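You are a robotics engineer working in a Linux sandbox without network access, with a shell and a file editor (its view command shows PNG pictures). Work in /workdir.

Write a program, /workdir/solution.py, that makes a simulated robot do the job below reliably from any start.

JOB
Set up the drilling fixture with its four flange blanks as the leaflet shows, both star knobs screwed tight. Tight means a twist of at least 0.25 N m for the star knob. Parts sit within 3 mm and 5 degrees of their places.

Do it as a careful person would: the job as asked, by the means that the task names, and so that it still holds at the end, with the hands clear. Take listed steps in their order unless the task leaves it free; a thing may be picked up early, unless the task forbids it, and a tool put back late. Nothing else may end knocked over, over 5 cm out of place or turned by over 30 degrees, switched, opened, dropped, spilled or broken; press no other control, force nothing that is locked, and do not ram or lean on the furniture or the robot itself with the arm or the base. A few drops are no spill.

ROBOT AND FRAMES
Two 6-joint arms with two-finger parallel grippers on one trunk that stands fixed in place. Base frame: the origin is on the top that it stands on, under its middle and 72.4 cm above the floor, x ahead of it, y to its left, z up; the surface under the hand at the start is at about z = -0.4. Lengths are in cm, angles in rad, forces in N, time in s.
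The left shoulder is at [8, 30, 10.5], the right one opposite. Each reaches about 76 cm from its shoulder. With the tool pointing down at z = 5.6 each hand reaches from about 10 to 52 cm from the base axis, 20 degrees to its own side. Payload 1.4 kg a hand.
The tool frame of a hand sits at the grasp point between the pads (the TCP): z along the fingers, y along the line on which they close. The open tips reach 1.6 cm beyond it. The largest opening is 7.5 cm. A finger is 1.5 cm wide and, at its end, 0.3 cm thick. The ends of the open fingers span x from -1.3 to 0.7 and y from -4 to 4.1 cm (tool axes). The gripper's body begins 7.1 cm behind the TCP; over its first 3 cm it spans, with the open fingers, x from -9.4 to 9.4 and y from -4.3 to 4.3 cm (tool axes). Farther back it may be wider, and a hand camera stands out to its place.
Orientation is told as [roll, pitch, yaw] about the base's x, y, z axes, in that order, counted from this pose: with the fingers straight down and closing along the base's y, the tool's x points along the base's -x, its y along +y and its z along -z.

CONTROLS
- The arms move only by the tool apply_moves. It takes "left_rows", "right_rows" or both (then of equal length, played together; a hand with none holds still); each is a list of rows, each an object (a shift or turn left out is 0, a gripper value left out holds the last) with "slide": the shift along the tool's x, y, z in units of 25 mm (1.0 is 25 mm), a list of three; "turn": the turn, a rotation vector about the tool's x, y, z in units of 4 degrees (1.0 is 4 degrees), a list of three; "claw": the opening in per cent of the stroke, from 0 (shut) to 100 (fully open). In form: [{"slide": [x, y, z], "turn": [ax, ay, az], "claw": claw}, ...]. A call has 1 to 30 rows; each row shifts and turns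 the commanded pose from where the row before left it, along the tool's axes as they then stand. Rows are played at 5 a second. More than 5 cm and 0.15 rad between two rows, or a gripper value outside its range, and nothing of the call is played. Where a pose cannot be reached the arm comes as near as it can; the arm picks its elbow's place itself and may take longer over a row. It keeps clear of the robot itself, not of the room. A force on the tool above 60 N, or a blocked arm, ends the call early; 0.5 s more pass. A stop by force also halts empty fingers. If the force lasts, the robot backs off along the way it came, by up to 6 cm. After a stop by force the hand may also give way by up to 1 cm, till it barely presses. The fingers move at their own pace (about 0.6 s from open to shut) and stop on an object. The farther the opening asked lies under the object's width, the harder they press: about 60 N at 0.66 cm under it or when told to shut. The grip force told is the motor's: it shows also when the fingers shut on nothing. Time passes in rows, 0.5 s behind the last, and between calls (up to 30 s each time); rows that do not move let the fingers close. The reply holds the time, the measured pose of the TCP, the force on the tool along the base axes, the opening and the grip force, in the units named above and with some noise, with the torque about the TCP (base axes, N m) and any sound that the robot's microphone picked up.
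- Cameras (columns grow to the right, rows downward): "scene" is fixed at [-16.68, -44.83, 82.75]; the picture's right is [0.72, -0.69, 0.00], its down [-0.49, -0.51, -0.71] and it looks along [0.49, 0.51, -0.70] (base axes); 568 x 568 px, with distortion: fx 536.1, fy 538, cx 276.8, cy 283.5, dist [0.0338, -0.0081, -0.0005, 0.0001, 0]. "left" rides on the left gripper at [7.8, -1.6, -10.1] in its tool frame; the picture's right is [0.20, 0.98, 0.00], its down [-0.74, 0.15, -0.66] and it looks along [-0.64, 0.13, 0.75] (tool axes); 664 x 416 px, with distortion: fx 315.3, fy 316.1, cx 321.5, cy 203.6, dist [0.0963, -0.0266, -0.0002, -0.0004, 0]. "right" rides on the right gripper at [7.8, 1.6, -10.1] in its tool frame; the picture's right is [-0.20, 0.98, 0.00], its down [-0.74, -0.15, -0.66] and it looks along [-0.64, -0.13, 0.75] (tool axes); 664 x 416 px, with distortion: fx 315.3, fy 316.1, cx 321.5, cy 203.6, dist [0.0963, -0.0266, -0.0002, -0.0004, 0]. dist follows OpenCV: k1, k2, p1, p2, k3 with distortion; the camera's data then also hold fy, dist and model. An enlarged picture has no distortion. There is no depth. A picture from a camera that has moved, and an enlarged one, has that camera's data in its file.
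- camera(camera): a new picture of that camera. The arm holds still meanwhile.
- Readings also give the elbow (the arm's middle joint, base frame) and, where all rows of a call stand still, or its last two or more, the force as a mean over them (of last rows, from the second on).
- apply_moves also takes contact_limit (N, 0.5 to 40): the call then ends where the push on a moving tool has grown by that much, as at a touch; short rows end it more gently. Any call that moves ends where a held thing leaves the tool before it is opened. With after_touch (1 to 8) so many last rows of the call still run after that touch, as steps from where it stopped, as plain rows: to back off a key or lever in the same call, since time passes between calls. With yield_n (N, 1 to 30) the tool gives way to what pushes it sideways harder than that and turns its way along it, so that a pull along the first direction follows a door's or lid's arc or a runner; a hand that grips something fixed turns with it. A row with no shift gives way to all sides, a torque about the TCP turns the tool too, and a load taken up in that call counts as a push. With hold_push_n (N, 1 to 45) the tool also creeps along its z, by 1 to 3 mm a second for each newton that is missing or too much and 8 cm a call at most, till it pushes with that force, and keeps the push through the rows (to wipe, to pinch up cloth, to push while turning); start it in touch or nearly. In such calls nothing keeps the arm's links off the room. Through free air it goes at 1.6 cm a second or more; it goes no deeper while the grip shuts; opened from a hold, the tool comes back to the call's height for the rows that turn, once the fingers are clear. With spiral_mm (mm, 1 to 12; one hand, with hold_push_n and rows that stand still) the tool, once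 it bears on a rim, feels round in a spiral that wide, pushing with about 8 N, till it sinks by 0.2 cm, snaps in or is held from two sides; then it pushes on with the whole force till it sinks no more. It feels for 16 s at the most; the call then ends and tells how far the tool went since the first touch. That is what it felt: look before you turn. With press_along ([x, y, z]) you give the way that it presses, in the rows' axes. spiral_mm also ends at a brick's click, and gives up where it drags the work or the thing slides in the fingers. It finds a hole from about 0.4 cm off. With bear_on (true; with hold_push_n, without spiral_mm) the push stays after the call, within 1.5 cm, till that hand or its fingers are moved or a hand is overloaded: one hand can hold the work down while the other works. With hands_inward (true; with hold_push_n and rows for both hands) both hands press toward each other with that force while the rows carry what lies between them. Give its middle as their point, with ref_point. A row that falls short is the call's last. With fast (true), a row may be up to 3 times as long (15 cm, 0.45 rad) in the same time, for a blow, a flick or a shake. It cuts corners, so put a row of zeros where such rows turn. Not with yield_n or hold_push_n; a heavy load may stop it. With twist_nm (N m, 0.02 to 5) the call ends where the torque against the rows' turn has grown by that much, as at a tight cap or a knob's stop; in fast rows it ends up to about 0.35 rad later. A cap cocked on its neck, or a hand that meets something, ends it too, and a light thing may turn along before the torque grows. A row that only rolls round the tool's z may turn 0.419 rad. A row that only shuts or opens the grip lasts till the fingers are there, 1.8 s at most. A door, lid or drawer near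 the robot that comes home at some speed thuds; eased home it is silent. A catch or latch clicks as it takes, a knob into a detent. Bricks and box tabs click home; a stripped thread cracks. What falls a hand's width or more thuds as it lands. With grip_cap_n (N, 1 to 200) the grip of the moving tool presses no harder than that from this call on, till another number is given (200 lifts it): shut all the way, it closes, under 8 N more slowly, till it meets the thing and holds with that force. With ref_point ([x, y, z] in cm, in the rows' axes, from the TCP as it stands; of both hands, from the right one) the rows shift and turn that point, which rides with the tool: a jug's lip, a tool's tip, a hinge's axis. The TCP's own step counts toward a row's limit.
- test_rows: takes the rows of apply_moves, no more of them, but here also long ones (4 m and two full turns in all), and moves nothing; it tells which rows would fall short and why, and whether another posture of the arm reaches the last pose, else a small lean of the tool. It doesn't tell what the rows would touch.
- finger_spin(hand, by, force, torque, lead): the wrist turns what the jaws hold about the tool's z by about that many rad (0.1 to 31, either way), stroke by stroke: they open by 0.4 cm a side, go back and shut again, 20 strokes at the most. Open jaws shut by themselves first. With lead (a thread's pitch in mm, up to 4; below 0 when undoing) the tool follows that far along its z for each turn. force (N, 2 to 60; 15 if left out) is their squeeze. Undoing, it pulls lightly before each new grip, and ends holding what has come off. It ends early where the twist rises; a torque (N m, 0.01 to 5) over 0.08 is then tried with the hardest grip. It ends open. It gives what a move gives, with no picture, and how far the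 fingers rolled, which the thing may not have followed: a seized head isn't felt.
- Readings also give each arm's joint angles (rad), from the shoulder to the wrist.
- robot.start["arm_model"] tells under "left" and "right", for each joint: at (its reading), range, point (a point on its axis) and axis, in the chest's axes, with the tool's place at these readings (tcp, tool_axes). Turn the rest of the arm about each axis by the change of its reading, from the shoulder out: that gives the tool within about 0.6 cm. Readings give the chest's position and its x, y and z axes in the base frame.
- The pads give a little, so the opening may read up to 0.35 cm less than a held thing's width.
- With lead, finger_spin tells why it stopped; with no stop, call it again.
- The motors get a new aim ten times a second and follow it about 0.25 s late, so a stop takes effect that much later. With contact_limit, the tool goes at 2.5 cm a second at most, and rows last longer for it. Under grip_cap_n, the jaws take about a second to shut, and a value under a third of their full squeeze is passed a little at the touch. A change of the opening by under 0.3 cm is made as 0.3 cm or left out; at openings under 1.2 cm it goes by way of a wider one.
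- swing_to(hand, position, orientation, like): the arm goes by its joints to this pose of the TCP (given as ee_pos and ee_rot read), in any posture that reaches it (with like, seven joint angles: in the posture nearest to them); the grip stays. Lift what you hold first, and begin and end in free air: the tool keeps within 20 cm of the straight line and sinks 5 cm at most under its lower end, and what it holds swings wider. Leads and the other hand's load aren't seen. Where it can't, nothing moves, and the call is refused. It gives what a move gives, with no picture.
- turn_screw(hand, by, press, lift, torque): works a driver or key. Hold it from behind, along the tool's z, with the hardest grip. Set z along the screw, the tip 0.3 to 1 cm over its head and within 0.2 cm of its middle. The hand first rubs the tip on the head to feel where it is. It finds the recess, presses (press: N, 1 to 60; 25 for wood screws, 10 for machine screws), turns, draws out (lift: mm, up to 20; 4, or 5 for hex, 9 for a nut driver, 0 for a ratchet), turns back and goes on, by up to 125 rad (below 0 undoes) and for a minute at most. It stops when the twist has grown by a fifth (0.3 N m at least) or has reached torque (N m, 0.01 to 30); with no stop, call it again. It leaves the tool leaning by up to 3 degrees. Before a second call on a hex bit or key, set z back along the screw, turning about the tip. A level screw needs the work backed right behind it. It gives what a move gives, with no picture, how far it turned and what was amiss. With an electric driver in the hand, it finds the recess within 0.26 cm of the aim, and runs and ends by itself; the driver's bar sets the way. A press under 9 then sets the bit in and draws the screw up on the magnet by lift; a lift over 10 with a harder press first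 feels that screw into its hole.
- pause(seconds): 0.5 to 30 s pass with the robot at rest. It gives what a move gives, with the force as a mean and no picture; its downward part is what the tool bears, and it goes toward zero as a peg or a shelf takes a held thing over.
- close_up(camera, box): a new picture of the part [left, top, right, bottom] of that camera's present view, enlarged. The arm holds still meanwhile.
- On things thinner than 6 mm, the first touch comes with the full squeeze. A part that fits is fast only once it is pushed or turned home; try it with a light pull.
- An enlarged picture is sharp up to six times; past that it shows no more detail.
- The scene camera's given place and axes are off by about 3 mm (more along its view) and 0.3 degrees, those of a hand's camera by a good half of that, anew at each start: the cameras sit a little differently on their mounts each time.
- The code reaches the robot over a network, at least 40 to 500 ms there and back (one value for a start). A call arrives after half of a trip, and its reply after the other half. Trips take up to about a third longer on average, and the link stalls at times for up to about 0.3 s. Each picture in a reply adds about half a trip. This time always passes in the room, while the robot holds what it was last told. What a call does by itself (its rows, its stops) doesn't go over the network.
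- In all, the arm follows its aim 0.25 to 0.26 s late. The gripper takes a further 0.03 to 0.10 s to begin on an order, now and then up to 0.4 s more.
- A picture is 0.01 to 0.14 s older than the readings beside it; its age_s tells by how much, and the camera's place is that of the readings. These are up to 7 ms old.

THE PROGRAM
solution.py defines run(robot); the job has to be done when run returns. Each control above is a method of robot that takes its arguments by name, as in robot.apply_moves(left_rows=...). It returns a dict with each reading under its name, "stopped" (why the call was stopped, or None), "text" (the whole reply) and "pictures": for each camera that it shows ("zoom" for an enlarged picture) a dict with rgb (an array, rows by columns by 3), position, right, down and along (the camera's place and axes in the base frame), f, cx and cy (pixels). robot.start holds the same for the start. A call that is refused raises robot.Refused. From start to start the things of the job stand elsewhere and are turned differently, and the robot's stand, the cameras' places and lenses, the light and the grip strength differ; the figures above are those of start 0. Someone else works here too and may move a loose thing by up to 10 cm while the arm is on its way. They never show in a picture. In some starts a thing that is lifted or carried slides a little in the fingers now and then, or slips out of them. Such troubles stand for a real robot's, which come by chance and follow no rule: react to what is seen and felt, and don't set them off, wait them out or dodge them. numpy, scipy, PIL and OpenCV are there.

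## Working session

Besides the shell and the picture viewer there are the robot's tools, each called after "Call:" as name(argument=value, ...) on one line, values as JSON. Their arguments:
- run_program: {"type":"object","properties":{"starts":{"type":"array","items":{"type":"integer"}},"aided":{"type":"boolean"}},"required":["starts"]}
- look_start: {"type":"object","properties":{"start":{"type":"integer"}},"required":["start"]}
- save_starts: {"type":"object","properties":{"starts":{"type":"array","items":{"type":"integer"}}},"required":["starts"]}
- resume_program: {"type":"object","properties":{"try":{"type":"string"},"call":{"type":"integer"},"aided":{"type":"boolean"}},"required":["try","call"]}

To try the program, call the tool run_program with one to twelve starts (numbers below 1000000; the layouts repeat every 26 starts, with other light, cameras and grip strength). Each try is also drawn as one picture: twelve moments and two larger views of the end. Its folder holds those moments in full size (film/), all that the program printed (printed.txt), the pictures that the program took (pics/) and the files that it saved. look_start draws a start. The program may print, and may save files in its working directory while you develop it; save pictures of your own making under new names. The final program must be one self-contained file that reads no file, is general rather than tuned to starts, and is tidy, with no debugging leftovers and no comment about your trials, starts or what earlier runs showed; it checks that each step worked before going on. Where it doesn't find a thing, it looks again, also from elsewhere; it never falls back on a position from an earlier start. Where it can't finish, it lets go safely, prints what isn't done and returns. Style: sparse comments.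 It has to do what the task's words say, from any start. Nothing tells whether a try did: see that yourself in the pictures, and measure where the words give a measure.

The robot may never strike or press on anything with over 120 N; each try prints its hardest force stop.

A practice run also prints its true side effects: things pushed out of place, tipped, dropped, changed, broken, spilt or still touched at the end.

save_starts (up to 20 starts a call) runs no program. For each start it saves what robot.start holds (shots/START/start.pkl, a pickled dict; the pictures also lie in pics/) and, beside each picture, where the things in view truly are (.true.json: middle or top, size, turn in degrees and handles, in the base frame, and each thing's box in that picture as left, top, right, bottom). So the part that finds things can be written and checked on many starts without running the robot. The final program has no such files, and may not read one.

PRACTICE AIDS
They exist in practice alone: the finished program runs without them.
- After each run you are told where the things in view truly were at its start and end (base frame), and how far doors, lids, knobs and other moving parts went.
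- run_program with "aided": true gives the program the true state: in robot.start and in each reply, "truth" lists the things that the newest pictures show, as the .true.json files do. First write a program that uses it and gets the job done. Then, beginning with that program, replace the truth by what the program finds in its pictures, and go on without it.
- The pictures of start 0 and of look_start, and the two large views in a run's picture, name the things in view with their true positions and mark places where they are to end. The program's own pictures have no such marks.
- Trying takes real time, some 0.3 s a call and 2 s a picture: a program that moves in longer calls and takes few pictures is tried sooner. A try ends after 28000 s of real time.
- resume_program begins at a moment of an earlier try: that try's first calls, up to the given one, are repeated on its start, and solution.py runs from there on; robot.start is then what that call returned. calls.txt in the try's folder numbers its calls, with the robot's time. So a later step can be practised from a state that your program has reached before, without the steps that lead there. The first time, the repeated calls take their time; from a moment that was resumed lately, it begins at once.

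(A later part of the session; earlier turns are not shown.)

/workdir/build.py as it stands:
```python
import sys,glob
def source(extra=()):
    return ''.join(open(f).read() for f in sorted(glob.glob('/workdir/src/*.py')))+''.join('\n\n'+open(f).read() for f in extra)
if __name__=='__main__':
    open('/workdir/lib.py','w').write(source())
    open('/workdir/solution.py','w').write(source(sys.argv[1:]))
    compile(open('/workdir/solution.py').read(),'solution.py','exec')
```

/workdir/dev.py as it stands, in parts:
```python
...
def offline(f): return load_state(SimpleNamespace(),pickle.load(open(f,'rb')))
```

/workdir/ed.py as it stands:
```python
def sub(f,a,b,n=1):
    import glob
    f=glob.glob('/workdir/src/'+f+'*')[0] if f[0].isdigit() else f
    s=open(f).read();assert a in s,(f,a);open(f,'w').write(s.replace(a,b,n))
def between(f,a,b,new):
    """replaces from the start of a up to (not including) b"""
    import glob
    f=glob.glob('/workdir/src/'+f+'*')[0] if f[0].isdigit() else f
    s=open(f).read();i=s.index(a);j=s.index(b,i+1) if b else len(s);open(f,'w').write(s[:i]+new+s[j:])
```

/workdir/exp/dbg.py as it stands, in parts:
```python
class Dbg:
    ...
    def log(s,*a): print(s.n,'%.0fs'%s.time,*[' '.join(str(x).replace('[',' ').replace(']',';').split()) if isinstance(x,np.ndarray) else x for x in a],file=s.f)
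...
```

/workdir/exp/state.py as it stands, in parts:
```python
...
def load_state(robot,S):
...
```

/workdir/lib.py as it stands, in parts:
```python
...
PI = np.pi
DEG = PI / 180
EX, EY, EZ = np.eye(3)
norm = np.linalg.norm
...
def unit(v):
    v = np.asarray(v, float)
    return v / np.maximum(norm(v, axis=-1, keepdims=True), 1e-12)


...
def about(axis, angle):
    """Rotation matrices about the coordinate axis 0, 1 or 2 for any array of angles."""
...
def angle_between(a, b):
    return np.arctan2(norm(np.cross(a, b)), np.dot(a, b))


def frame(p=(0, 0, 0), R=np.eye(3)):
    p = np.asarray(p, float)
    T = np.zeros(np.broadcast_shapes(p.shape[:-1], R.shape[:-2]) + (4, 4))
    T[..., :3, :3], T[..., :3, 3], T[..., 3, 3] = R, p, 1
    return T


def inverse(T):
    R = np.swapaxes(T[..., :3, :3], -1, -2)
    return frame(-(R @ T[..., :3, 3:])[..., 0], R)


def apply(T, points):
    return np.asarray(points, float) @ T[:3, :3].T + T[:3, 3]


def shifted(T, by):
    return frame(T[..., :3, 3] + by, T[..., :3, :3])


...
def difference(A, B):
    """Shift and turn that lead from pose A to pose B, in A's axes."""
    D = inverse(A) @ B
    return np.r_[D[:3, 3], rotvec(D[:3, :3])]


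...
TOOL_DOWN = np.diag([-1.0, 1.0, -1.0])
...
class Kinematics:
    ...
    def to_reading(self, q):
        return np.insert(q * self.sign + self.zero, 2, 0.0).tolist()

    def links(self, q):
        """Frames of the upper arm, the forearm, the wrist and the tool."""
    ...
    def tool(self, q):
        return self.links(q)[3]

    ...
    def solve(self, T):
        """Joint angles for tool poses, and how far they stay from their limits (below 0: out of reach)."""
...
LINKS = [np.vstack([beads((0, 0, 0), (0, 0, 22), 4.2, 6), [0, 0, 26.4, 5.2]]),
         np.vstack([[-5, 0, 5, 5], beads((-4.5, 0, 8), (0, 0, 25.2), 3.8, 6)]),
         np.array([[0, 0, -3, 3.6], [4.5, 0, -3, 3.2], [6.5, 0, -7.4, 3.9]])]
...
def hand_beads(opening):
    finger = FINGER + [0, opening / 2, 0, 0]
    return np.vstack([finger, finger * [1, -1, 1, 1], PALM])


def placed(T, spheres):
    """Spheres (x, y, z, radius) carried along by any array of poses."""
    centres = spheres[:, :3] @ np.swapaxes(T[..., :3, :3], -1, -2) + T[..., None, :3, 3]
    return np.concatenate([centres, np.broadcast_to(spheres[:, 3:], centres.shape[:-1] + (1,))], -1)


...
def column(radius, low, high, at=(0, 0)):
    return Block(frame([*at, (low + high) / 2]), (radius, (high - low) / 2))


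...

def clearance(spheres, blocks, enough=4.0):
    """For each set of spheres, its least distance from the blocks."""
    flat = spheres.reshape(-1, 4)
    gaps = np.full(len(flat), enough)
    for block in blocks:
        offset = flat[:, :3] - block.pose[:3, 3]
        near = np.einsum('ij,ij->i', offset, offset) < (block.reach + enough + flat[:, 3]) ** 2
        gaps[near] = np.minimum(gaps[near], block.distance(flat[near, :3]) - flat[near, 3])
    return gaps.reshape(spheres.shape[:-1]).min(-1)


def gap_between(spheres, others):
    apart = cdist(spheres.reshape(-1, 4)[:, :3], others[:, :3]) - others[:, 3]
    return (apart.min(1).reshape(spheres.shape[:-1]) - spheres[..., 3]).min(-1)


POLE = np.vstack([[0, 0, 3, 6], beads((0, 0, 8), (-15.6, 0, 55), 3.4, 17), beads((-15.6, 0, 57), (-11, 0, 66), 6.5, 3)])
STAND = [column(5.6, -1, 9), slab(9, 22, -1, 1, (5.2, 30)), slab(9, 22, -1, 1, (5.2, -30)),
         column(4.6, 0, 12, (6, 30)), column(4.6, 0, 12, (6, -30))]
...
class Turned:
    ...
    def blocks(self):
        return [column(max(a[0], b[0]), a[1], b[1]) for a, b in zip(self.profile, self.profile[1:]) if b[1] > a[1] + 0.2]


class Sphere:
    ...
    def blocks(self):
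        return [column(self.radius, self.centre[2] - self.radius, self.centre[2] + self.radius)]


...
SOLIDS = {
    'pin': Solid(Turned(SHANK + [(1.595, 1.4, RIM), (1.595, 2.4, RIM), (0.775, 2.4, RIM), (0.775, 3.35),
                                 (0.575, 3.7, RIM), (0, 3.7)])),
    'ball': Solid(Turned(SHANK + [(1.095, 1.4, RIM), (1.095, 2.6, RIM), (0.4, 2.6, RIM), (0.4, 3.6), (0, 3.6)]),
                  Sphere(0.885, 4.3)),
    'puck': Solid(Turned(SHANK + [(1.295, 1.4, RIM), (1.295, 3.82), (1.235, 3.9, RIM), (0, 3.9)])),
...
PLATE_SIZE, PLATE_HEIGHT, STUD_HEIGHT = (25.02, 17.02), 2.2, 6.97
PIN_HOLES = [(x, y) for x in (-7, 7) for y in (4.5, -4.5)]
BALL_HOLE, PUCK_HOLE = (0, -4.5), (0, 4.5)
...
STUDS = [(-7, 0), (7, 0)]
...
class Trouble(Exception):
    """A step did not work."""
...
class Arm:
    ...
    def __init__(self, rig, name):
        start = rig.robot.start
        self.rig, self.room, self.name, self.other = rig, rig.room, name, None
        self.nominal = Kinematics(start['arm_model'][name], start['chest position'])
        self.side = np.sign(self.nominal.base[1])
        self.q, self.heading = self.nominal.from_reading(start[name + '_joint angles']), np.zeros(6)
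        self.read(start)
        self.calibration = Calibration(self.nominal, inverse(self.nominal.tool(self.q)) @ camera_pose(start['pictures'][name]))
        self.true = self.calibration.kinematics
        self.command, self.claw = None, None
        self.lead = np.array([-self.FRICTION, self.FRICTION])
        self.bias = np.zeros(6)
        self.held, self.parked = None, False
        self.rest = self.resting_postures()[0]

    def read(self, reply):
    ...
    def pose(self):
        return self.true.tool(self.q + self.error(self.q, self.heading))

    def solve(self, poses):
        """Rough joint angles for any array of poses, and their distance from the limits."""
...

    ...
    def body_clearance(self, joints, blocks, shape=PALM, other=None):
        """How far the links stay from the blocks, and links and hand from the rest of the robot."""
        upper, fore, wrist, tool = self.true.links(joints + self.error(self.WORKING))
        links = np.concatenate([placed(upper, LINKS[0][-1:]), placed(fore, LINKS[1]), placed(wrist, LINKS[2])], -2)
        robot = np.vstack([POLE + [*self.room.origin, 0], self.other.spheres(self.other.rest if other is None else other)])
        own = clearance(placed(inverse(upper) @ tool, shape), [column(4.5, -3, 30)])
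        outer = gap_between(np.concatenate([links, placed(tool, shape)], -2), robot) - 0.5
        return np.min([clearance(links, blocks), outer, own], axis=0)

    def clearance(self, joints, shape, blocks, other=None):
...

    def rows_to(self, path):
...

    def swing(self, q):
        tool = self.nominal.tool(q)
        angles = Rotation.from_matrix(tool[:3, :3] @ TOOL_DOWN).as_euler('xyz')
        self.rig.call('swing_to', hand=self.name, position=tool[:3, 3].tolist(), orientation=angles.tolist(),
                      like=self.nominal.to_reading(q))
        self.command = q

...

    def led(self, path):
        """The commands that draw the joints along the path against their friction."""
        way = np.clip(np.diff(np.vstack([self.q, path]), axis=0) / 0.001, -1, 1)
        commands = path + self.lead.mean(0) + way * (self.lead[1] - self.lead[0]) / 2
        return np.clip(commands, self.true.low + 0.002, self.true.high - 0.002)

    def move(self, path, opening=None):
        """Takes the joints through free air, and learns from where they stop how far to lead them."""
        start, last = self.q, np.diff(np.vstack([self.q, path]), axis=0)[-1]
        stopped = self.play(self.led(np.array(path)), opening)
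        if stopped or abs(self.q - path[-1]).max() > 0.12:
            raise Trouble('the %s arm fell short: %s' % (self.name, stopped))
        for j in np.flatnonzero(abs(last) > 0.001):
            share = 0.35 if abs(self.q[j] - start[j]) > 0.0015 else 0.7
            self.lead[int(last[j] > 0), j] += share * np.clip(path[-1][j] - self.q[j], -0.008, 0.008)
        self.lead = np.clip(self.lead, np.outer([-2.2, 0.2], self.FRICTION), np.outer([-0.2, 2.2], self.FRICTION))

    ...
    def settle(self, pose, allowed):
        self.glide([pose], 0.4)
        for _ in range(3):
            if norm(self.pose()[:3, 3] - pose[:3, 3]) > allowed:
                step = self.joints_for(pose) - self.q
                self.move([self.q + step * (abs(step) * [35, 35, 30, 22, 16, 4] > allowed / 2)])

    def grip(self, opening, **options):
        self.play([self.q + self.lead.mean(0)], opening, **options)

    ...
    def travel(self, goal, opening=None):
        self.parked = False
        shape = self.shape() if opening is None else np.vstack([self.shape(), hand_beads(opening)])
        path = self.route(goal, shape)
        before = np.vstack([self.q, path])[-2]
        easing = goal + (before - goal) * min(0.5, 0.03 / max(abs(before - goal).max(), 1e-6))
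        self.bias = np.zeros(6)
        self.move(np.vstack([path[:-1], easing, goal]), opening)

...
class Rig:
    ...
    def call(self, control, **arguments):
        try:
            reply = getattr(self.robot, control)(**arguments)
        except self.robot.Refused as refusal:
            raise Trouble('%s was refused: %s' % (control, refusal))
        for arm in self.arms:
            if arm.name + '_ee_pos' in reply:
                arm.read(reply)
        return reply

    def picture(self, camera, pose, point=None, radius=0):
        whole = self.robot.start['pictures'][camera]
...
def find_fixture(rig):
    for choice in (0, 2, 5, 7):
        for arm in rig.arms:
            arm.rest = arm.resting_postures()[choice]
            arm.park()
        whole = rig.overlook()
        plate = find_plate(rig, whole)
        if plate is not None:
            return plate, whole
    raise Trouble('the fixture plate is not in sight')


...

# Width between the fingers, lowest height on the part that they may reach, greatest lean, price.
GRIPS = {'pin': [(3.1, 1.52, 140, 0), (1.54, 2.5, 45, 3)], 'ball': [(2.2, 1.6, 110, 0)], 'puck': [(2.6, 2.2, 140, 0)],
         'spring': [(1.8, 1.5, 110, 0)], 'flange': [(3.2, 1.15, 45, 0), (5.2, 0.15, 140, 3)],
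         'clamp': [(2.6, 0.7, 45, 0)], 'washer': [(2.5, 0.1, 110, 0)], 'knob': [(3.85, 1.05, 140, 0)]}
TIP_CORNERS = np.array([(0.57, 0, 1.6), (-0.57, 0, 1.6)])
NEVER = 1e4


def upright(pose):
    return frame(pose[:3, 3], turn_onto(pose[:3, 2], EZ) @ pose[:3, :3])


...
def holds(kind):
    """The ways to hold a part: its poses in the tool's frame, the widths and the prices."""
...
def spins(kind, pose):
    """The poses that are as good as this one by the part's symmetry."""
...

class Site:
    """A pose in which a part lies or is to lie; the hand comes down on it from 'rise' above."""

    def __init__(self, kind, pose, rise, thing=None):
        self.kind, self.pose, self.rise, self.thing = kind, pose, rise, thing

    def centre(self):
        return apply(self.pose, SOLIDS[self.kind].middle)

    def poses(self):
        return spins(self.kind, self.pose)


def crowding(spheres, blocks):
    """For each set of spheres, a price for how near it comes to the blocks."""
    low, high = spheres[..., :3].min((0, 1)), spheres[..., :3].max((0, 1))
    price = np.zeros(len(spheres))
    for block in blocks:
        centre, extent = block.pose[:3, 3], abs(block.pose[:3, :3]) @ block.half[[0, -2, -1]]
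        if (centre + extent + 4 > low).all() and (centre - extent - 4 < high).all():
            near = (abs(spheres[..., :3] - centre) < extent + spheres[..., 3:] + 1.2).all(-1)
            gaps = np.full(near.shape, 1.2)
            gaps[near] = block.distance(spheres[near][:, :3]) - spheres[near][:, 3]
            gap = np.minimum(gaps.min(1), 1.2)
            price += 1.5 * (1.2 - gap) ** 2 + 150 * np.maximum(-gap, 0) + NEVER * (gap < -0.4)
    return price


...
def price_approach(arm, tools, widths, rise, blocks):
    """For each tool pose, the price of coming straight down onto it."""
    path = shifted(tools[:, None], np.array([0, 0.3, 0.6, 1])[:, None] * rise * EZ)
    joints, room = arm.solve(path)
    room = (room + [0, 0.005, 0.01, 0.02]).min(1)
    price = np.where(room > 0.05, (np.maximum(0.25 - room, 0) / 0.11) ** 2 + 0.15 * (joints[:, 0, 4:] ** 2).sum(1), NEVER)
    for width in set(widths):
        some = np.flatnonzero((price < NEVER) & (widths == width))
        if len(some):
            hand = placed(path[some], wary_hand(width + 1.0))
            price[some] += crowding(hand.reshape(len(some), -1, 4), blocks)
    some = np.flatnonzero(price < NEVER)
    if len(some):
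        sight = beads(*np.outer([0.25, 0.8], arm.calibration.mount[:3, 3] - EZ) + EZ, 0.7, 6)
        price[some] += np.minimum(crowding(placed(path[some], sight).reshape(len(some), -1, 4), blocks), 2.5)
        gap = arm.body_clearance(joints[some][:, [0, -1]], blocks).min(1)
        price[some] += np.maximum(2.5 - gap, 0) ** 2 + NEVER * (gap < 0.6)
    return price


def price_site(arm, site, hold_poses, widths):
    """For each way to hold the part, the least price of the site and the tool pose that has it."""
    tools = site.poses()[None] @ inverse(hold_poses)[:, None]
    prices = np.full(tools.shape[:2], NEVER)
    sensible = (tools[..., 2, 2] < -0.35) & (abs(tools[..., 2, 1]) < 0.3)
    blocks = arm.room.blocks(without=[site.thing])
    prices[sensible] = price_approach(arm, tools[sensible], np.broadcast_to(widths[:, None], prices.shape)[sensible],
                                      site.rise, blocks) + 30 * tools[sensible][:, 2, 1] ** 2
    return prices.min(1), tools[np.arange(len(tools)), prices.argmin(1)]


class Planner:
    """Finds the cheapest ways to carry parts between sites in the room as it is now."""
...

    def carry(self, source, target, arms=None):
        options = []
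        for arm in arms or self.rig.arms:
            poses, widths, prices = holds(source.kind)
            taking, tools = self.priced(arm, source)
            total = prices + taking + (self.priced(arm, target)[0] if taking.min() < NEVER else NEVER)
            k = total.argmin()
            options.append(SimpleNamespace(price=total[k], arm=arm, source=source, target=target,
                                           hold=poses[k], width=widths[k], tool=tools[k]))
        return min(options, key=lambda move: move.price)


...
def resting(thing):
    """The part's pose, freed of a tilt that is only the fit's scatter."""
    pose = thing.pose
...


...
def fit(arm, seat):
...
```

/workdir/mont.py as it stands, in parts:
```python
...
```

```bash
cd /workdir && cat > exp/e9.py <<'E'
def run(robot):
    cv2.setNumThreads(1)
    rig,survey=load_state(robot,pickle.load(open('/workdir/runs/012_start0/state.pkl','rb')));room=rig.room;log=[]
    a=rig.arms[0];rng=np.random.default_rng(1)
    r=rig.call('pause',seconds=.5);open('text.txt','w').write(r['text'])
    N=60000
    P=np.c_[rng.uniform(-2,30,N),rng.uniform(-12,50,N),rng.uniform(1,12,N)]
    b=np.arctan2(P[:,1]-30,P[:,0]-6);pi,sw,ro=rng.uniform([-.6,-.6,-2],[.9,.6,2],(N,3)).T
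    T=frame(P,about(2,b)@about(1,pi)@about(0,sw)@about(2,ro)@TOOL_DOWN);Q,rm=a.nominal.solve(T);Q=Q[rm>.05]
    up,fo,wr,to=a.nominal.links(Q);sh=hand_beads(a.opening)
    own=clearance(placed(inverse(up)@to,sh),[column(4.5,-3,30)],9);pole=gap_between(np.concatenate([placed(to,sh),placed(fo,LINKS[1]),placed(wr,LINKS[2])],-2),POLE)
    st=clearance(placed(to,sh),STAND,9)
    g=np.min([own,pole,st],0);Q=Q[(g>-.5)&(g<5)][:300]
    for q in Q:
        d=difference(a.nominal.tool(a.command),a.nominal.tool(np.array([q[0],.1,1.5,1.3,0,q[5]])));d2=difference(a.nominal.tool(np.array([q[0],.1,1.5,1.3,0,q[5]])),a.nominal.tool(q))
        try: r=rig.call('test_rows',left_rows=[{'slide':(d[:3]/2.5).tolist(),'turn':(d[3:]/DEG/4).tolist()} for d in (d,d2)]);log.append((q,r['text'],{k:v for k,v in r.items() if k not in('text','truth')}))
        except Trouble as e: log.append((q,str(e),{}))
    pickle.dump(log,open('log.pkl','wb'));print(len(log),a.opening)
E
python build.py exp/state.py exp/e9.py
```

```text
(no output)
```

Call:
resume_program(try="012_start0", call=41)

```text
start 0: the program ran to its end; ended at 140 s after 301 calls; force stops 0; side effects: none; picture: runs/017_start0/film.png
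truly, at the start (base frame, cm): locating pin middle [50.4, 10.5, 1.4], turned 160.0 degrees; flange blank middle [11.5, -0.6, 0.7], turned 161.0 degrees; locating pin middle [30.3, 31.0, 1.4], turned -128.0 degrees; flange blank middle [28.1, -28.5, 0.7], turned 54.0 degrees; locating pin middle [36.5, 26.2, 1.4], turned -31.0 degrees; flange blank middle [14.0, 18.2, 0.7], turned 75.0 degrees; locating pin middle [14.1, 35.1, 1.4], turned 143.0 degrees; flange blank middle [25.5, -12.8, 0.7], turned -48.0 degrees; tooling ball middle [44.4, 55.7, 2.2], turned 151.0 degrees; brass setting puck middle [46.8, -4.1, 1.5], turned -139.0 degrees; lift spring middle [43.8, 25.1, 1.1], turned -43.0 degrees; bridge clamp middle [45.1, -29.0, 0.5], turned 86.0 degrees; thick washer middle [57.3, 35.8, 0.0], turned -159.0 degrees; lift spring middle [27.1, 38.0, 1.1], turned 179.0 degrees; bridge clamp middle [7.8, -10.9, 0.5], turned 112.0 degrees; thick washer middle [19.0, 24.2, 0.0], turned 125.0 degrees
truly, at the end (base frame, cm): locating pin middle [50.4, 10.5, 1.4], turned 160.0 degrees; flange blank middle [11.5, -0.6, 0.7], turned 161.0 degrees; locating pin middle [30.3, 31.0, 1.4], turned -128.0 degrees; flange blank middle [28.1, -28.5, 0.7], turned 54.0 degrees; locating pin middle [36.5, 26.2, 1.4], turned -31.0 degrees; flange blank middle [14.0, 18.2, 0.7], turned 75.0 degrees; locating pin middle [14.1, 35.1, 1.4], turned 143.0 degrees; flange blank middle [25.5, -12.8, 0.7], turned -48.0 degrees; tooling ball middle [44.4, 55.7, 2.2], turned 151.0 degrees; brass setting puck middle [46.8, -4.1, 1.5], turned -139.0 degrees; lift spring middle [43.8, 25.1, 1.1], turned -43.0 degrees; bridge clamp middle [45.1, -29.0, 0.5], turned 86.0 degrees; thick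 washer middle [57.3, 35.8, 0.0], turned -159.0 degrees; lift spring middle [27.1, 38.0, 1.1], turned 179.0 degrees; bridge clamp middle [7.8, -10.9, 0.5], turned 112.0 degrees; thick washer middle [19.0, 24.2, 0.0], turned 125.0 degrees
300 7.49
```

```bash
cd /workdir && cat runs/017_start0/text.txt | cut -c1-200 | head -30; cat > t_a.py <<'E'
from dev import *
import re,collections
L=pickle.load(open('runs/017_start0/log.pkl','rb'))
C=collections.Counter(re.sub(r'-?[\d.]+','#',l[1]) for l in L)
for k,v in C.most_common(12): print(v,k[:420])
print(L[0][2])
E
python t_a.py
```

```text
time: 96.7
left_ee_pos: [19.17, 46.6, 18.04]
left_ee_rot: [0.002, -0.291, 0.899]
left_contact_force: [1.3, -0.1, 1.3]
left_mean force: [1.43, 0.74, 2.22]
left_torque: [-0.08, 0.01, -0.1]
left_opening: 7.49
left_grasp_force: 0.2
left_joint angles: [-0.897, -0.304, 0.0, 1.85, 1.304, 1.573, 0.002]
left_elbow: [2.29, 25.39, 35.71]
right_ee_pos: [-12.72, -61.89, 17.48]
right_ee_rot: [-0.002, -0.277, -2.101]
right_contact_force: [-1.4, -3.5, 2.0]
right_mean force: [-1.86, -4.07, 2.47]
right_torque: [0.01, -0.03, 0.0]
right_opening: 7.49
right_grasp_force: 0.0
right_joint angles: [-2.101, 0.314, 0.0, 1.248, 1.3, 1.573, 0.0]
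right_elbow: [0.9, -38.8, 35.6]
chest position: [-0.02, -0.01, 10.52]
chest axes: [[1.0, 0.0, 0.0], [0.0, 1.0, 0.0], [0.0, 0.0, 1.0]]
184 every row is in reach
50 left hand would fall short: row #, # (row #: joint # at its end (# is at the shoulder); short by # cm and # rad; another posture of the arm reaches the last pose)
19 left hand would fall short: row # (row #: the arm would meet the robot's body; short by # cm and # rad; no clear posture reaches the last pose from here; it does with the tool turned by [#, #, #] rad about the base axes)
16 left hand would fall short: row # (row #: joint # at its end (# is at the shoulder); short by # cm and # rad; another posture of the arm reaches the last pose)
11 left hand would fall short: row # (row #: the arm would meet the robot's body; short by # cm and # rad; no clear posture reaches the last pose from here)
11 left hand would fall short: row #, # (row #: joint # at its end (# is at the shoulder); short by # cm and # rad; no clear posture reaches the last pose from here)
9 left hand would fall short: row #, # (row #: joint # at its end (# is at the shoulder); short by # cm and # rad; no clear posture reaches the last pose from here; it does with the tool turned by [#, #, #] rad about the base axes)
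{'stopped': None, 'every row is in reach': '', 'pictures': {}}
```

```bash
cd /workdir && cat > t_a.py <<'E'
from dev import *
import re,collections
L=pickle.load(open('runs/017_start0/log.pkl','rb'))
rig,s=offline('runs/012_start0/state.pkl');a=rig.arms[0]
L=[l for l in L if 'every' in l[1] or 'body' in l[1]]+[(np.array([-0.178,-0.257,2.377,1.342,0.23,-0.559]),'edge short by 0 cm',0),(np.array([-0.145,-0.284,2.413,1.381,0.25,-0.643]),'body short by 1.5 cm',0)]
Q=np.array([l[0] for l in L]);bad=np.array(['every' not in l[1] for l in L])
up,fo,wr,to=a.nominal.links(Q);sh=hand_beads(7.5)
own=clearance(placed(inverse(up)@to,sh),[column(4.5,-3,30)],9);pole=gap_between(np.concatenate([placed(to,sh),placed(fo,LINKS[1]),placed(wr,LINKS[2])],-2),POLE)
st=clearance(placed(to,sh),STAND[:1],9);st2=clearance(placed(to,sh),STAND[1:3],9);st3=clearance(placed(to,sh),STAND[3:],9)
G=np.c_[own,pole,st,st2,st3]
cam=placed(inverse(up)@to,np.array([[7.9,-1.6,-10.6,0]]))[:,0,:3]
for k in np.flatnonzero(bad): print(G[k].round(1),re.findall('short by ([\d.]+)',L[k][1]),to[k,:3,3].round(0),Q[k].round(2),cam[k].round(1))
for j in range(5):
    print(j,np.sort(G[~bad,j])[:14].round(1))
E
python t_a.py
```

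```text
[ 0.  11.8  9.   6.   0. ] ['3.4'] [ 9. 36. 10.] [ 0.55 -1.12  2.48  1.49  0.46  0.95] [ 3.  -7.2  3.1]
[ 4.  33.2  9.   0.   4. ] ['0.4'] [13. 42.  1.] [ 1.18  0.14  2.28  1.35 -0.35 -1.97] [17.3  9.2 -1.8]
[ 0.  11.2  9.   2.   1. ] ['1.8'] [14. 41.  5.] [ 0.78 -0.96  2.68  1.1   0.39  1.73] [ 8.8 -8.7 -9.1]
[ 0.  25.3  9.   2.   0. ] ['3.9'] [11. 40.  6.] [-0.01 -0.32  2.62  1.2   0.53 -0.6 ] [2.7 7.9 7.5]
[ 0.  24.4  9.   9.   1. ] ['0.4'] [18. 33. 11.] [-0.23 -1.    2.45  1.2   0.18 -0.67] [5.  7.4 5.9]
[ 0.  15.1  9.   7.   2. ] ['0.4'] [19. 20.  9.] [-0.24 -1.    2.61  1.07 -0.14  1.53] [ 12.4 -13.1  -2.2]
[ 0.  23.5  9.   6.   1. ] ['0.5'] [ 3. 42.  9.] [ 2.39 -0.62  2.4   1.39 -0.13  1.45] [ 13.9 -13.1   2.9]
[ 0.  14.4  9.   5.   1. ] ['1.5'] [ 7. 44. 10.] [ 1.95 -1.09  2.57  1.19 -0.1   1.45] [ 11.3 -12.9  -0.9]
[ 0.  22.4  9.   0.   2. ] ['3.9'] [ 3. 42.  3.] [ 1.56 -0.45  2.54  1.19  0.42  1.8 ] [12.6 -8.1 -7.6]
[ 1.  21.1  9.   1.   3. ] ['1.2'] [-0. 46.  4.] [ 2.34 -1.01  2.82  0.8  -0.15  1.35] [  7.1 -13.1  -4.7]
[ 0.  32.1  9.   1.   3. ] ['0.6'] [12. 40.  4.] [ 1.14 -0.06  2.33  1.19 -0.13 -0.14] [ 5.5 -0.7  6.1]
[ 0.  21.8  9.   0.   0. ] ['4.5'] [ 2. 41.  2.] [ 2.31 -0.78  2.73  1.11 -0.51 -1.62] [ 2.7  7.9 -7.3]
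[ 1.  30.6  9.   0.   2. ] ['1.6'] [ 8. 39.  4.] [1.03 0.   2.36 1.32 0.37 0.95] [ 7.8 -8.   1.6]
[ 0.  28.6  9.   0.   0. ] ['7.5'] [ 6. 37.  2.] [1.52 0.25 2.39 1.21 0.12 0.47] [ 5.6 -6.2  4.4]
[ 0.  19.5  9.   4.   0. ] ['2.7'] [16. 23.  6.] [ 0.33 -0.56  2.61  1.21 -0.45  0.95] [  7.8 -12.4   5.7]
[0.  8.1 9.  0.  2. ] ['2.2'] [ 5. 44.  5.] [ 1.4  -1.06  2.72  0.99 -0.05 -1.25] [ 3.3 10.9 -2.3]
[0. 9. 9. 4. 1.] ['2.9'] [15. 12.  2.] [-0.64 -0.34  2.63  0.56 -0.59 -0.16] [ 4.2 -3.1 -4.1]
[ 0.  24.1  9.   1.   1. ] ['3.0'] [ 1. 38.  4.] [ 2.44 -0.1   2.4   1.24 -0.34 -0.64] [4.2 3.7 4.2]
[ 0.  10.8  9.   2.   0. ] ['3.8'] [ 9. 18.  7.] [-0.37 -0.49  2.59  1.2  -0.49  0.66] [  5.7 -10.6   7.2]
[ 0.  21.3  9.   5.   0. ] ['1.2'] [-0. 41.  9.] [ 2.29 -0.88  2.48  1.24 -0.41 -1.33] [ 6.5  8.2 -1.4]
[ 0.  26.3  9.   3.   2. ] ['3.6'] [ 5. 41.  5.] [ 1.98 -0.26  2.41  1.23  0.    0.89] [  8.6 -10.6   3.5]
[ 0.  29.5  9.   3.   0. ] ['2.1'] [13. 35.  5.] [ 0.8  -0.01  2.35  1.34  0.12  0.88] [ 8.5 -9.7  4.4]
[ 0.  30.2  9.   1.   0. ] ['1.1'] [ 5. 39.  6.] [ 1.6   0.13  2.26  1.46 -0.14 -0.86] [7.1 7.3 8.4]
[ 0.  21.6  9.   9.   4. ] ['1.1'] [22. 28. 11.] [-0.8  -0.49  2.38  1.14  0.64 -0.1 ] [5.  3.3 5.9]
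[ 0.  13.5  9.   6.   1. ] ['0.7'] [13. 22.  9.] [-0.59 -0.29  2.28  1.45  0.11  1.17] [ 11.4 -11.2   4.6]
[ 0.  10.2  9.   3.   0. ] ['1.4'] [ 6. 20.  6.] [-0.92 -0.26  2.43  1.33 -0.15  0.99] [  9.3 -12.    5.4]
[ 0.  30.1  9.   0.   1. ] ['5.9'] [ 9. 38.  3.] [ 1.58  0.44  2.27  1.33 -0.24 -0.19] [ 5.5 -0.7  8.6]
[ 0.  10.7  9.   2.   1. ] ['3.2'] [13. 25.  4.] [-0.83  0.2   2.3   1.33 -0.04 -0.48] [5.6 4.  8. ]
[0.  4.7 3.  2.  0. ] ['3.5'] [ 5. 12.  2.] [-1.07 -0.28  2.61  0.68 -0.73 -0.53] [ 4.  -0.4 -5. ]
[ 4.  24.6  9.   1.   5. ] ['0.8'] [ 3. 46.  1.] [ 1.82 -0.36  2.56  0.88 -0.3  -1.27] [ 8.9  9.  -5.1]
[ 0.  23.9  9.   5.   1. ] ['0'] [15. 34.  8.] [-0.18 -0.26  2.38  1.34  0.23 -0.56] [5.2 6.4 8.9]
[-1.  23.4  9.   5.   0. ] ['1.5'] [14. 36.  8.] [-0.14 -0.28  2.41  1.38  0.25 -0.64] [5.1 7.4 9.4]
0 [0. 0. 0. 0. 0. 0. 0. 0. 0. 0. 0. 0. 0. 0.]
1 [0.  0.1 0.2 0.4 0.6 0.6 1.1 1.6 1.8 2.2 2.6 2.7 2.8 3.1]
2 [0. 0. 0. 0. 0. 0. 0. 0. 0. 1. 1. 2. 2. 2.]
3 [0. 0. 0. 0. 1. 1. 1. 1. 1. 1. 2. 2. 2. 2.]
4 [0. 0. 0. 1. 1. 1. 1. 1. 1. 2. 2. 2. 2. 2.]/workdir/t_a.py:12: SyntaxWarning: invalid escape sequence '\d'
  for k in np.flatnonzero(bad): print(G[k].round(1),re.findall('short by ([\d.]+)',L[k][1]),to[k,:3,3].round(0),Q[k].round(2),cam[k].round(1))
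```

```bash
cd /workdir && sed -i 's/,9)/,9.)/g; s/findall(/findall(r/' t_a.py && sed -i 's/,to\[k,:3,3\].round(0),Q\[k\].round(2),cam\[k\].round(1))/,end=" | ")/' t_a.py && python t_a.py
```

```text
[-0.6 11.8  9.   6.8  0.1] ['3.4'] | [ 4.1 33.2  9.   0.6  4.5] ['0.4'] | [-0.2 11.2  9.   2.2  1.8] ['1.8'] | [-0.6 25.3  9.   2.3 -0.1] ['3.9'] | [-0.5 24.4  9.   9.   1.4] ['0.4'] | [ 0.8 15.1  9.   7.4  2.8] ['0.4'] | [-0.3 23.5  9.   6.8  1.4] ['0.5'] | [-0.4 14.4  9.   5.4  1. ] ['1.5'] | [-0.1 22.4  9.   0.4  2.2] ['3.9'] | [ 1.1 21.1  9.   1.4  3.4] ['1.2'] | [-0.9 32.1  9.   1.2  3.6] ['0.6'] | [-0.4 21.8  9.  -0.8 -0.2] ['4.5'] | [ 1.5 30.6  9.   0.4  2.6] ['1.6'] | [-0.7 28.6  9.  -0.5  0.9] ['7.5'] | [-0.7 19.5  9.   4.3  0.6] ['2.7'] | [0.9 8.1 9.  0.9 2.1] ['2.2'] | [-0.6  9.   9.   4.2  1.4] ['2.9'] | [-0.8 24.1  9.   1.7  2. ] ['3.0'] | [-0.7 10.8  9.   2.8  0.3] ['3.8'] | [-0.9 21.3  9.   5.6  0.8] ['1.2'] | [ 0.  26.3  9.   3.   2.1] ['3.6'] | [-0.2 29.5  9.   3.9  0.6] ['2.1'] | [-0.5 30.2  9.   1.5  0.7] ['1.1'] | [-0.3 21.6  9.   9.   4.2] ['1.1'] | [-0.4 13.5  9.   6.7  1.5] ['0.7'] | [-0.7 10.2  9.   3.7  0.9] ['1.4'] | [-0.8 30.1  9.  -0.5  1.1] ['5.9'] | [ 0.5 10.7  9.   2.7  1.4] ['3.2'] | [0.1 4.7 3.7 2.9 0.8] ['3.5'] | [ 4.4 24.6  9.   1.2  5.5] ['0.8'] | [-0.4 23.9  9.   5.7  1.5] ['0'] | [-1.3 23.4  9.   5.4  0.1] ['1.5'] | 0 [-1.  -0.9 -0.6 -0.4 -0.3 -0.2 -0.2 -0.2  0.2  0.2  0.2  0.4  0.4  0.5]
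1 [0.  0.1 0.2 0.4 0.6 0.6 1.1 1.6 1.8 2.2 2.6 2.7 2.8 3.1]
2 [-0.   0.1  0.2  0.2  0.5  0.5  0.6  0.8  0.9  1.4  1.5  2.3  2.4  2.4]
3 [-1.  -0.8  0.2  0.7  1.4  1.6  1.7  1.8  1.9  2.   2.   2.1  2.1  2.3]
4 [0.5 0.7 1.  1.3 1.5 1.5 1.8 1.9 1.9 2.  2.1 2.2 2.5 2.5]
```

```bash
cd /workdir
cat > /tmp/p.py <<'E'
import sys;sys.path.insert(0,'/workdir')
from ed import *
sub('60',"        self.command, self.claw = None, None\n","        self.command, self.tracked = self.q, False\n")
sub('60',"        self.held, self.parked = None, False\n","        self.held, self.parked, self.failures = None, False, []\n")
between('60',"        own = clearance(placed(inverse(upper) @ tool","    def clearance(",'''        own = clearance(placed(inverse(upper) @ tool, shape), [UPPER_ARM])
        outer = gap_between(np.concatenate([links, placed(tool, shape)], -2), robot) - 0.5
        upper, _, _, tool = self.nominal.links(joints)
        as_read = np.minimum(clearance(placed(inverse(upper) @ tool, shape), [UPPER_ARM]), clearance(placed(tool, shape), STAND))
        return np.min([clearance(links, blocks), outer, own, as_read - 0.3], axis=0)

''')
sub('25',"POLE = np","UPPER_ARM = column(4.5, -3, 30)\nPOLE = np")
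between('60',"    def swing(self, q):","    def led(",'''    def regain_track(self):
        """Rows are steps from the commanded pose, which a stop leaves unknown; this sets it anew."""
        q = np.clip(self.q - [0, 0.03, 0, 0, 0, 0], self.true.low + 0.02, self.true.high - 0.02)
        tool = self.nominal.tool(q)
        angles = Rotation.from_matrix(tool[:3, :3] @ TOOL_DOWN).as_euler('xyz')
        with contextlib.suppress(Trouble):
            if not self.rig.call('swing_to', hand=self.name, position=tool[:3, 3].tolist(), orientation=angles.tolist(),
                                 like=self.nominal.to_reading(q))['stopped']:
                self.command, self.tracked = q, True

    def play(self, path, opening=None, still=3, **options):
        """Commands the joints through the path; returns why the robot stopped early, if it did."""
        rows = self.rows_to([*path] + [path[-1]] * still)
        if opening is not None:
            rows[0][0]['claw'] = float(np.clip(100 * opening / self.STROKE, 0, 100))
        for first in range(0, len(rows), 30):
            batch, ends = zip(*rows[first:first + 30])
            stopped = self.rig.call('apply_moves', **{self.name + '_rows': list(batch)}, **options)['stopped']
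            if stopped:
                return stopped
            self.command = ends[-1]
        return None

''')
sub('60','''        if stopped or abs(self.q - path[-1]).max() > 0.12:
            raise Trouble('the %s arm fell short: %s' % (self.name, stopped))
''','''        if stopped or abs(self.q - path[-1]).max() > 0.05:
            self.tracked = False
            raise Trouble('the %s arm fell short (%s)' % (self.name, stopped))
''')
sub('60','''                self.move([self.q + step * (abs(step) * [35, 35, 30, 22, 16, 4] > allowed / 2)])
''','''                self.move([self.q + step * (abs(step) * [35, 35, 30, 22, 16, 4] > allowed / 2)])
        if norm(self.pose()[:3, 3] - pose[:3, 3]) > allowed + 0.35:
            raise Trouble('the %s hand does not get there' % self.name)
''')
sub('60','''        self.parked = False
        shape = self''','''        self.parked = False
        if not self.tracked:
            self.regain_track()
        shape = self''')
sub('60','''                arm.read(reply)
        return reply''','''                arm.read(reply)
            if reply.get('stopped'):
                arm.command, arm.tracked = arm.q, False
        return reply''')
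sub('75','''    for arm in rig.arms:
        arm.swing(arm.q - [0, 0.1, 0, 0, 0, 0])
''','')
E
python /tmp/p.py && python - <<'E'
import sys;sys.path.insert(0,'/workdir')
from ed import *
between('80',"# Width between","def upright",'''# Width between the fingers, lowest height on the part that they may reach, greatest lean, price.
GRIPS = {'pin': [(3.1, 1.52, 140, 0), (1.54, 2.5, 30, 8)], 'ball': [(2.2, 1.6, 110, 0)], 'puck': [(2.6, 2.2, 140, 0)],
         'spring': [(1.8, 1.5, 110, 0)], 'flange': [(3.2, 1.15, 45, 0), (5.2, 0.15, 140, 4)],
         'clamp': [(2.6, 0.7, 45, 0), (2.6, 1.25, 30, 4)], 'washer': [(2.5, 0.1, 110, 0)], 'knob': [(3.85, 1.05, 140, 0)]}
TIP_CORNERS = np.array([(0.57, 0, 1.6), (-0.57, 0, 1.6)])
NEVER = 1e4


''')
between('80',"class Site:","def crowding",'''class Site:
    """A pose in which a part lies or is to lie; the hand comes down on it from 'rise' above."""

    def __init__(self, kind, pose, thing=None):
        self.kind, self.pose, self.thing = kind, pose, thing
        self.rise = max(apply(pose, SOLIDS[kind].hull)[:, 2].max() - self.centre()[2] + 1.8, 4.5)

    def centre(self):
        return apply(self.pose, SOLIDS[self.kind].middle)

    def poses(self):
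        return spins(self.kind, self.pose)

    def surcharged(self, prices):
        return prices


def way_out(tools):
    """The steepest direction in which open fingers can leave what lies between them."""
    return unit(EZ - tools[..., :3, 1] * tools[..., 2:3, 1])


''')
sub('80',"path = shifted(tools[:, None], np.array([0, 0.3, 0.6, 1])[:, None] * rise * EZ)","path = shifted(tools[:, None], np.array([0, 0.3, 0.6, 1])[:, None] * rise * way_out(tools)[:, None])")
sub('80','''        price[some] += np.maximum(2.5 - gap, 0) ** 2 + NEVER * (gap < 0.6)
''','''        price[some] += np.maximum(2.5 - gap, 0) ** 3 + NEVER * (gap < 0.3)
    for failed in arm.failures:
        price += 10 * np.exp(-(norm(tools[:, :3, 3] - failed[:3, 3], axis=1) / 3) ** 2 -
                             norm(tools[:, :3, :3] - failed[:3, :3], axis=(1, 2)) ** 2 / 0.4)
''')
sub('80',"(abs(tools[..., 2, 1]) < 0.3)","(abs(tools[..., 2, 1]) < 0.73)")
sub('80',"+ 30 * tools[sensible][:, 2, 1] ** 2\n","+ 20 * tools[sensible][:, 2, 1] ** 2\n    prices = site.surcharged(prices)\n")
between('80',"    def carry(",None,'''    def carry(self, source, target):
        options = []
        for arm in self.rig.arms:
            poses, widths, prices = holds(source.kind)
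            taking, tools = self.priced(arm, source)
            total = prices + taking + (self.priced(arm, target)[0] if taking.min() < NEVER else NEVER)
            k = total.argmin()
            options.append(SimpleNamespace(price=total[k], arm=arm, source=source, target=target,
                                           hold=poses[k], width=widths[k], tool=tools[k]))
        return min(options, key=lambda move: move.price)

    def free_sites(self, kind, tilts, count):
        """Poses on the bare table between the arms' bases and the furniture."""
        room, rng, solid = self.room, self.rig.random, SOLIDS[kind]
        corners = np.array([arm.true.base for arm in self.rig.arms] + [*apply(room.plate, [(-32, 4, 0), (32, 4, 0)])])
        spots = rng.dirichlet([0.8] * 4, 20 * count) @ corners * [1, 1, 0] + (room.level + 0.5) * EZ
        gaps = clearance(np.c_[spots, np.full(len(spots), solid.reach)][:, None], room.blocks()[1:], 5.0)
        reach = cdist(spots[:, :2], corners[:2, :2])
        merits = gaps + rng.uniform(0, 3, len(gaps)) - 0.4 * np.maximum(18 - reach.min(1), 0)
        merits -= (np.arange(len(gaps)) % 3 > 0) * 0.3 * np.maximum(reach.max(1) - 46, 0)
        sites = []
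        for spot_, tilt in zip(spots[np.argsort(-merits)[:count]], itertools.cycle(tilts)):
            R = about(2, rng.uniform(0, 2 * PI)) @ about(0, tilt * DEG)
            sites.append(Site(kind, frame(spot_ - R @ solid.middle * [1, 1, 0] - (solid.hull @ R[2]).min() * EZ, R)))
        return sites

    def relay(self, source, seats):
        """The move to a place on the table from which the part is easier to fit."""
        tilt = angle_between(source.pose[:3, 2], EZ) / DEG
        tilts = [t for t in LAYING_TILTS[source.kind] if tilt - 105 < t < tilt + 20 or t == 51]
        options = []
        for site in self.free_sites(source.kind, tilts, 30 * len(tilts)):
            move = self.carry(source, site)
            if move.price < NEVER:
                onward = min(self.carry(site, seat).price for seat in seats)
                hope = 60 - 20 * site.pose[2, 2] + 0.2 * norm(site.centre() - seats[0].centre())
                move.price += min(onward, hope) + 4 * (site.kind == 'pin' and site.pose[2, 2] > 0.9)
                options.append(move)
        return min(options, key=lambda move: move.price, default=None)
''')
sub('80',"TIP_CORNERS = ","""LAYING_TILTS = {'pin': (0, 51), 'ball': (0, 96), 'puck': (0, 90), 'spring': (0, 90), 'flange': (0, 90, 132),
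                'clamp': (0,), 'washer': (0,), 'knob': (0, 48, 90)}
TIP_CORNERS = """)
E
cat > src/90_job.py <<'E'


# ---------------------------------------------------------------- the job

# The leaflet's steps: part, places, height above the plate, way from first engagement to there.
STEPS = [('pin', PIN_HOLES, -1.4, 1.4), ('ball', [BALL_HOLE], -1.4, 1.4), ('puck', [PUCK_HOLE], -1.4, 1.4),
         ('spring', STUDS, 0, STUD_HEIGHT), ('flange', PIN_HOLES, 1.0, 1.3), ('clamp', STUDS, 3.2, STUD_HEIGHT - 3.8),
         ('washer', STUDS, 5.1, STUD_HEIGHT - 5.1), ('knob', STUDS, 5.9, STUD_HEIGHT - 5.9)]
RELAY_PRICE = 10


def next_move(rig, seats):
    """The best move toward filling the seats: straight there, by way of the table, or of a part that is in the way."""
    planner, loose = Planner(rig), [Site(thing.kind, resting(thing), thing) for thing in rig.room.loose]
    sources = [site for site in loose if site.kind == seats[0].kind]
    if not sources:
        raise Trouble('no %s is to be found' % seats[0].kind)
    moves = [[planner.carry(source, seat) for seat in seats] for source in sources]
    pairs = zip(*linear_sum_assignment([[min(move.price, 40) for move in row] for row in moves]))
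    best = min((moves[i][j] for i, j in pairs), key=lambda move: move.price + 2 * move.arm.parked)
    if best.price > 22:
        for move in filter(None, (planner.relay(source, seats) for source in sources)):
            move.price += RELAY_PRICE
            best = min(best, move, key=lambda m: m.price)
    if best.price > 70:
        for site in loose:
            if 0 < min(norm(site.centre() - other.centre()) for other in sources + seats) < SOLIDS[site.kind].reach + 5:
                for target in planner.free_sites(site.kind, LAYING_TILTS[site.kind], 12):
                    move = planner.carry(site, target)
                    move.price += 50
                    best = min(best, move, key=lambda m: m.price)
    if best.price >= NEVER:
        raise Trouble('no %s can be taken to its place' % seats[0].kind)
    return best
E
```

```text
(no output)
```

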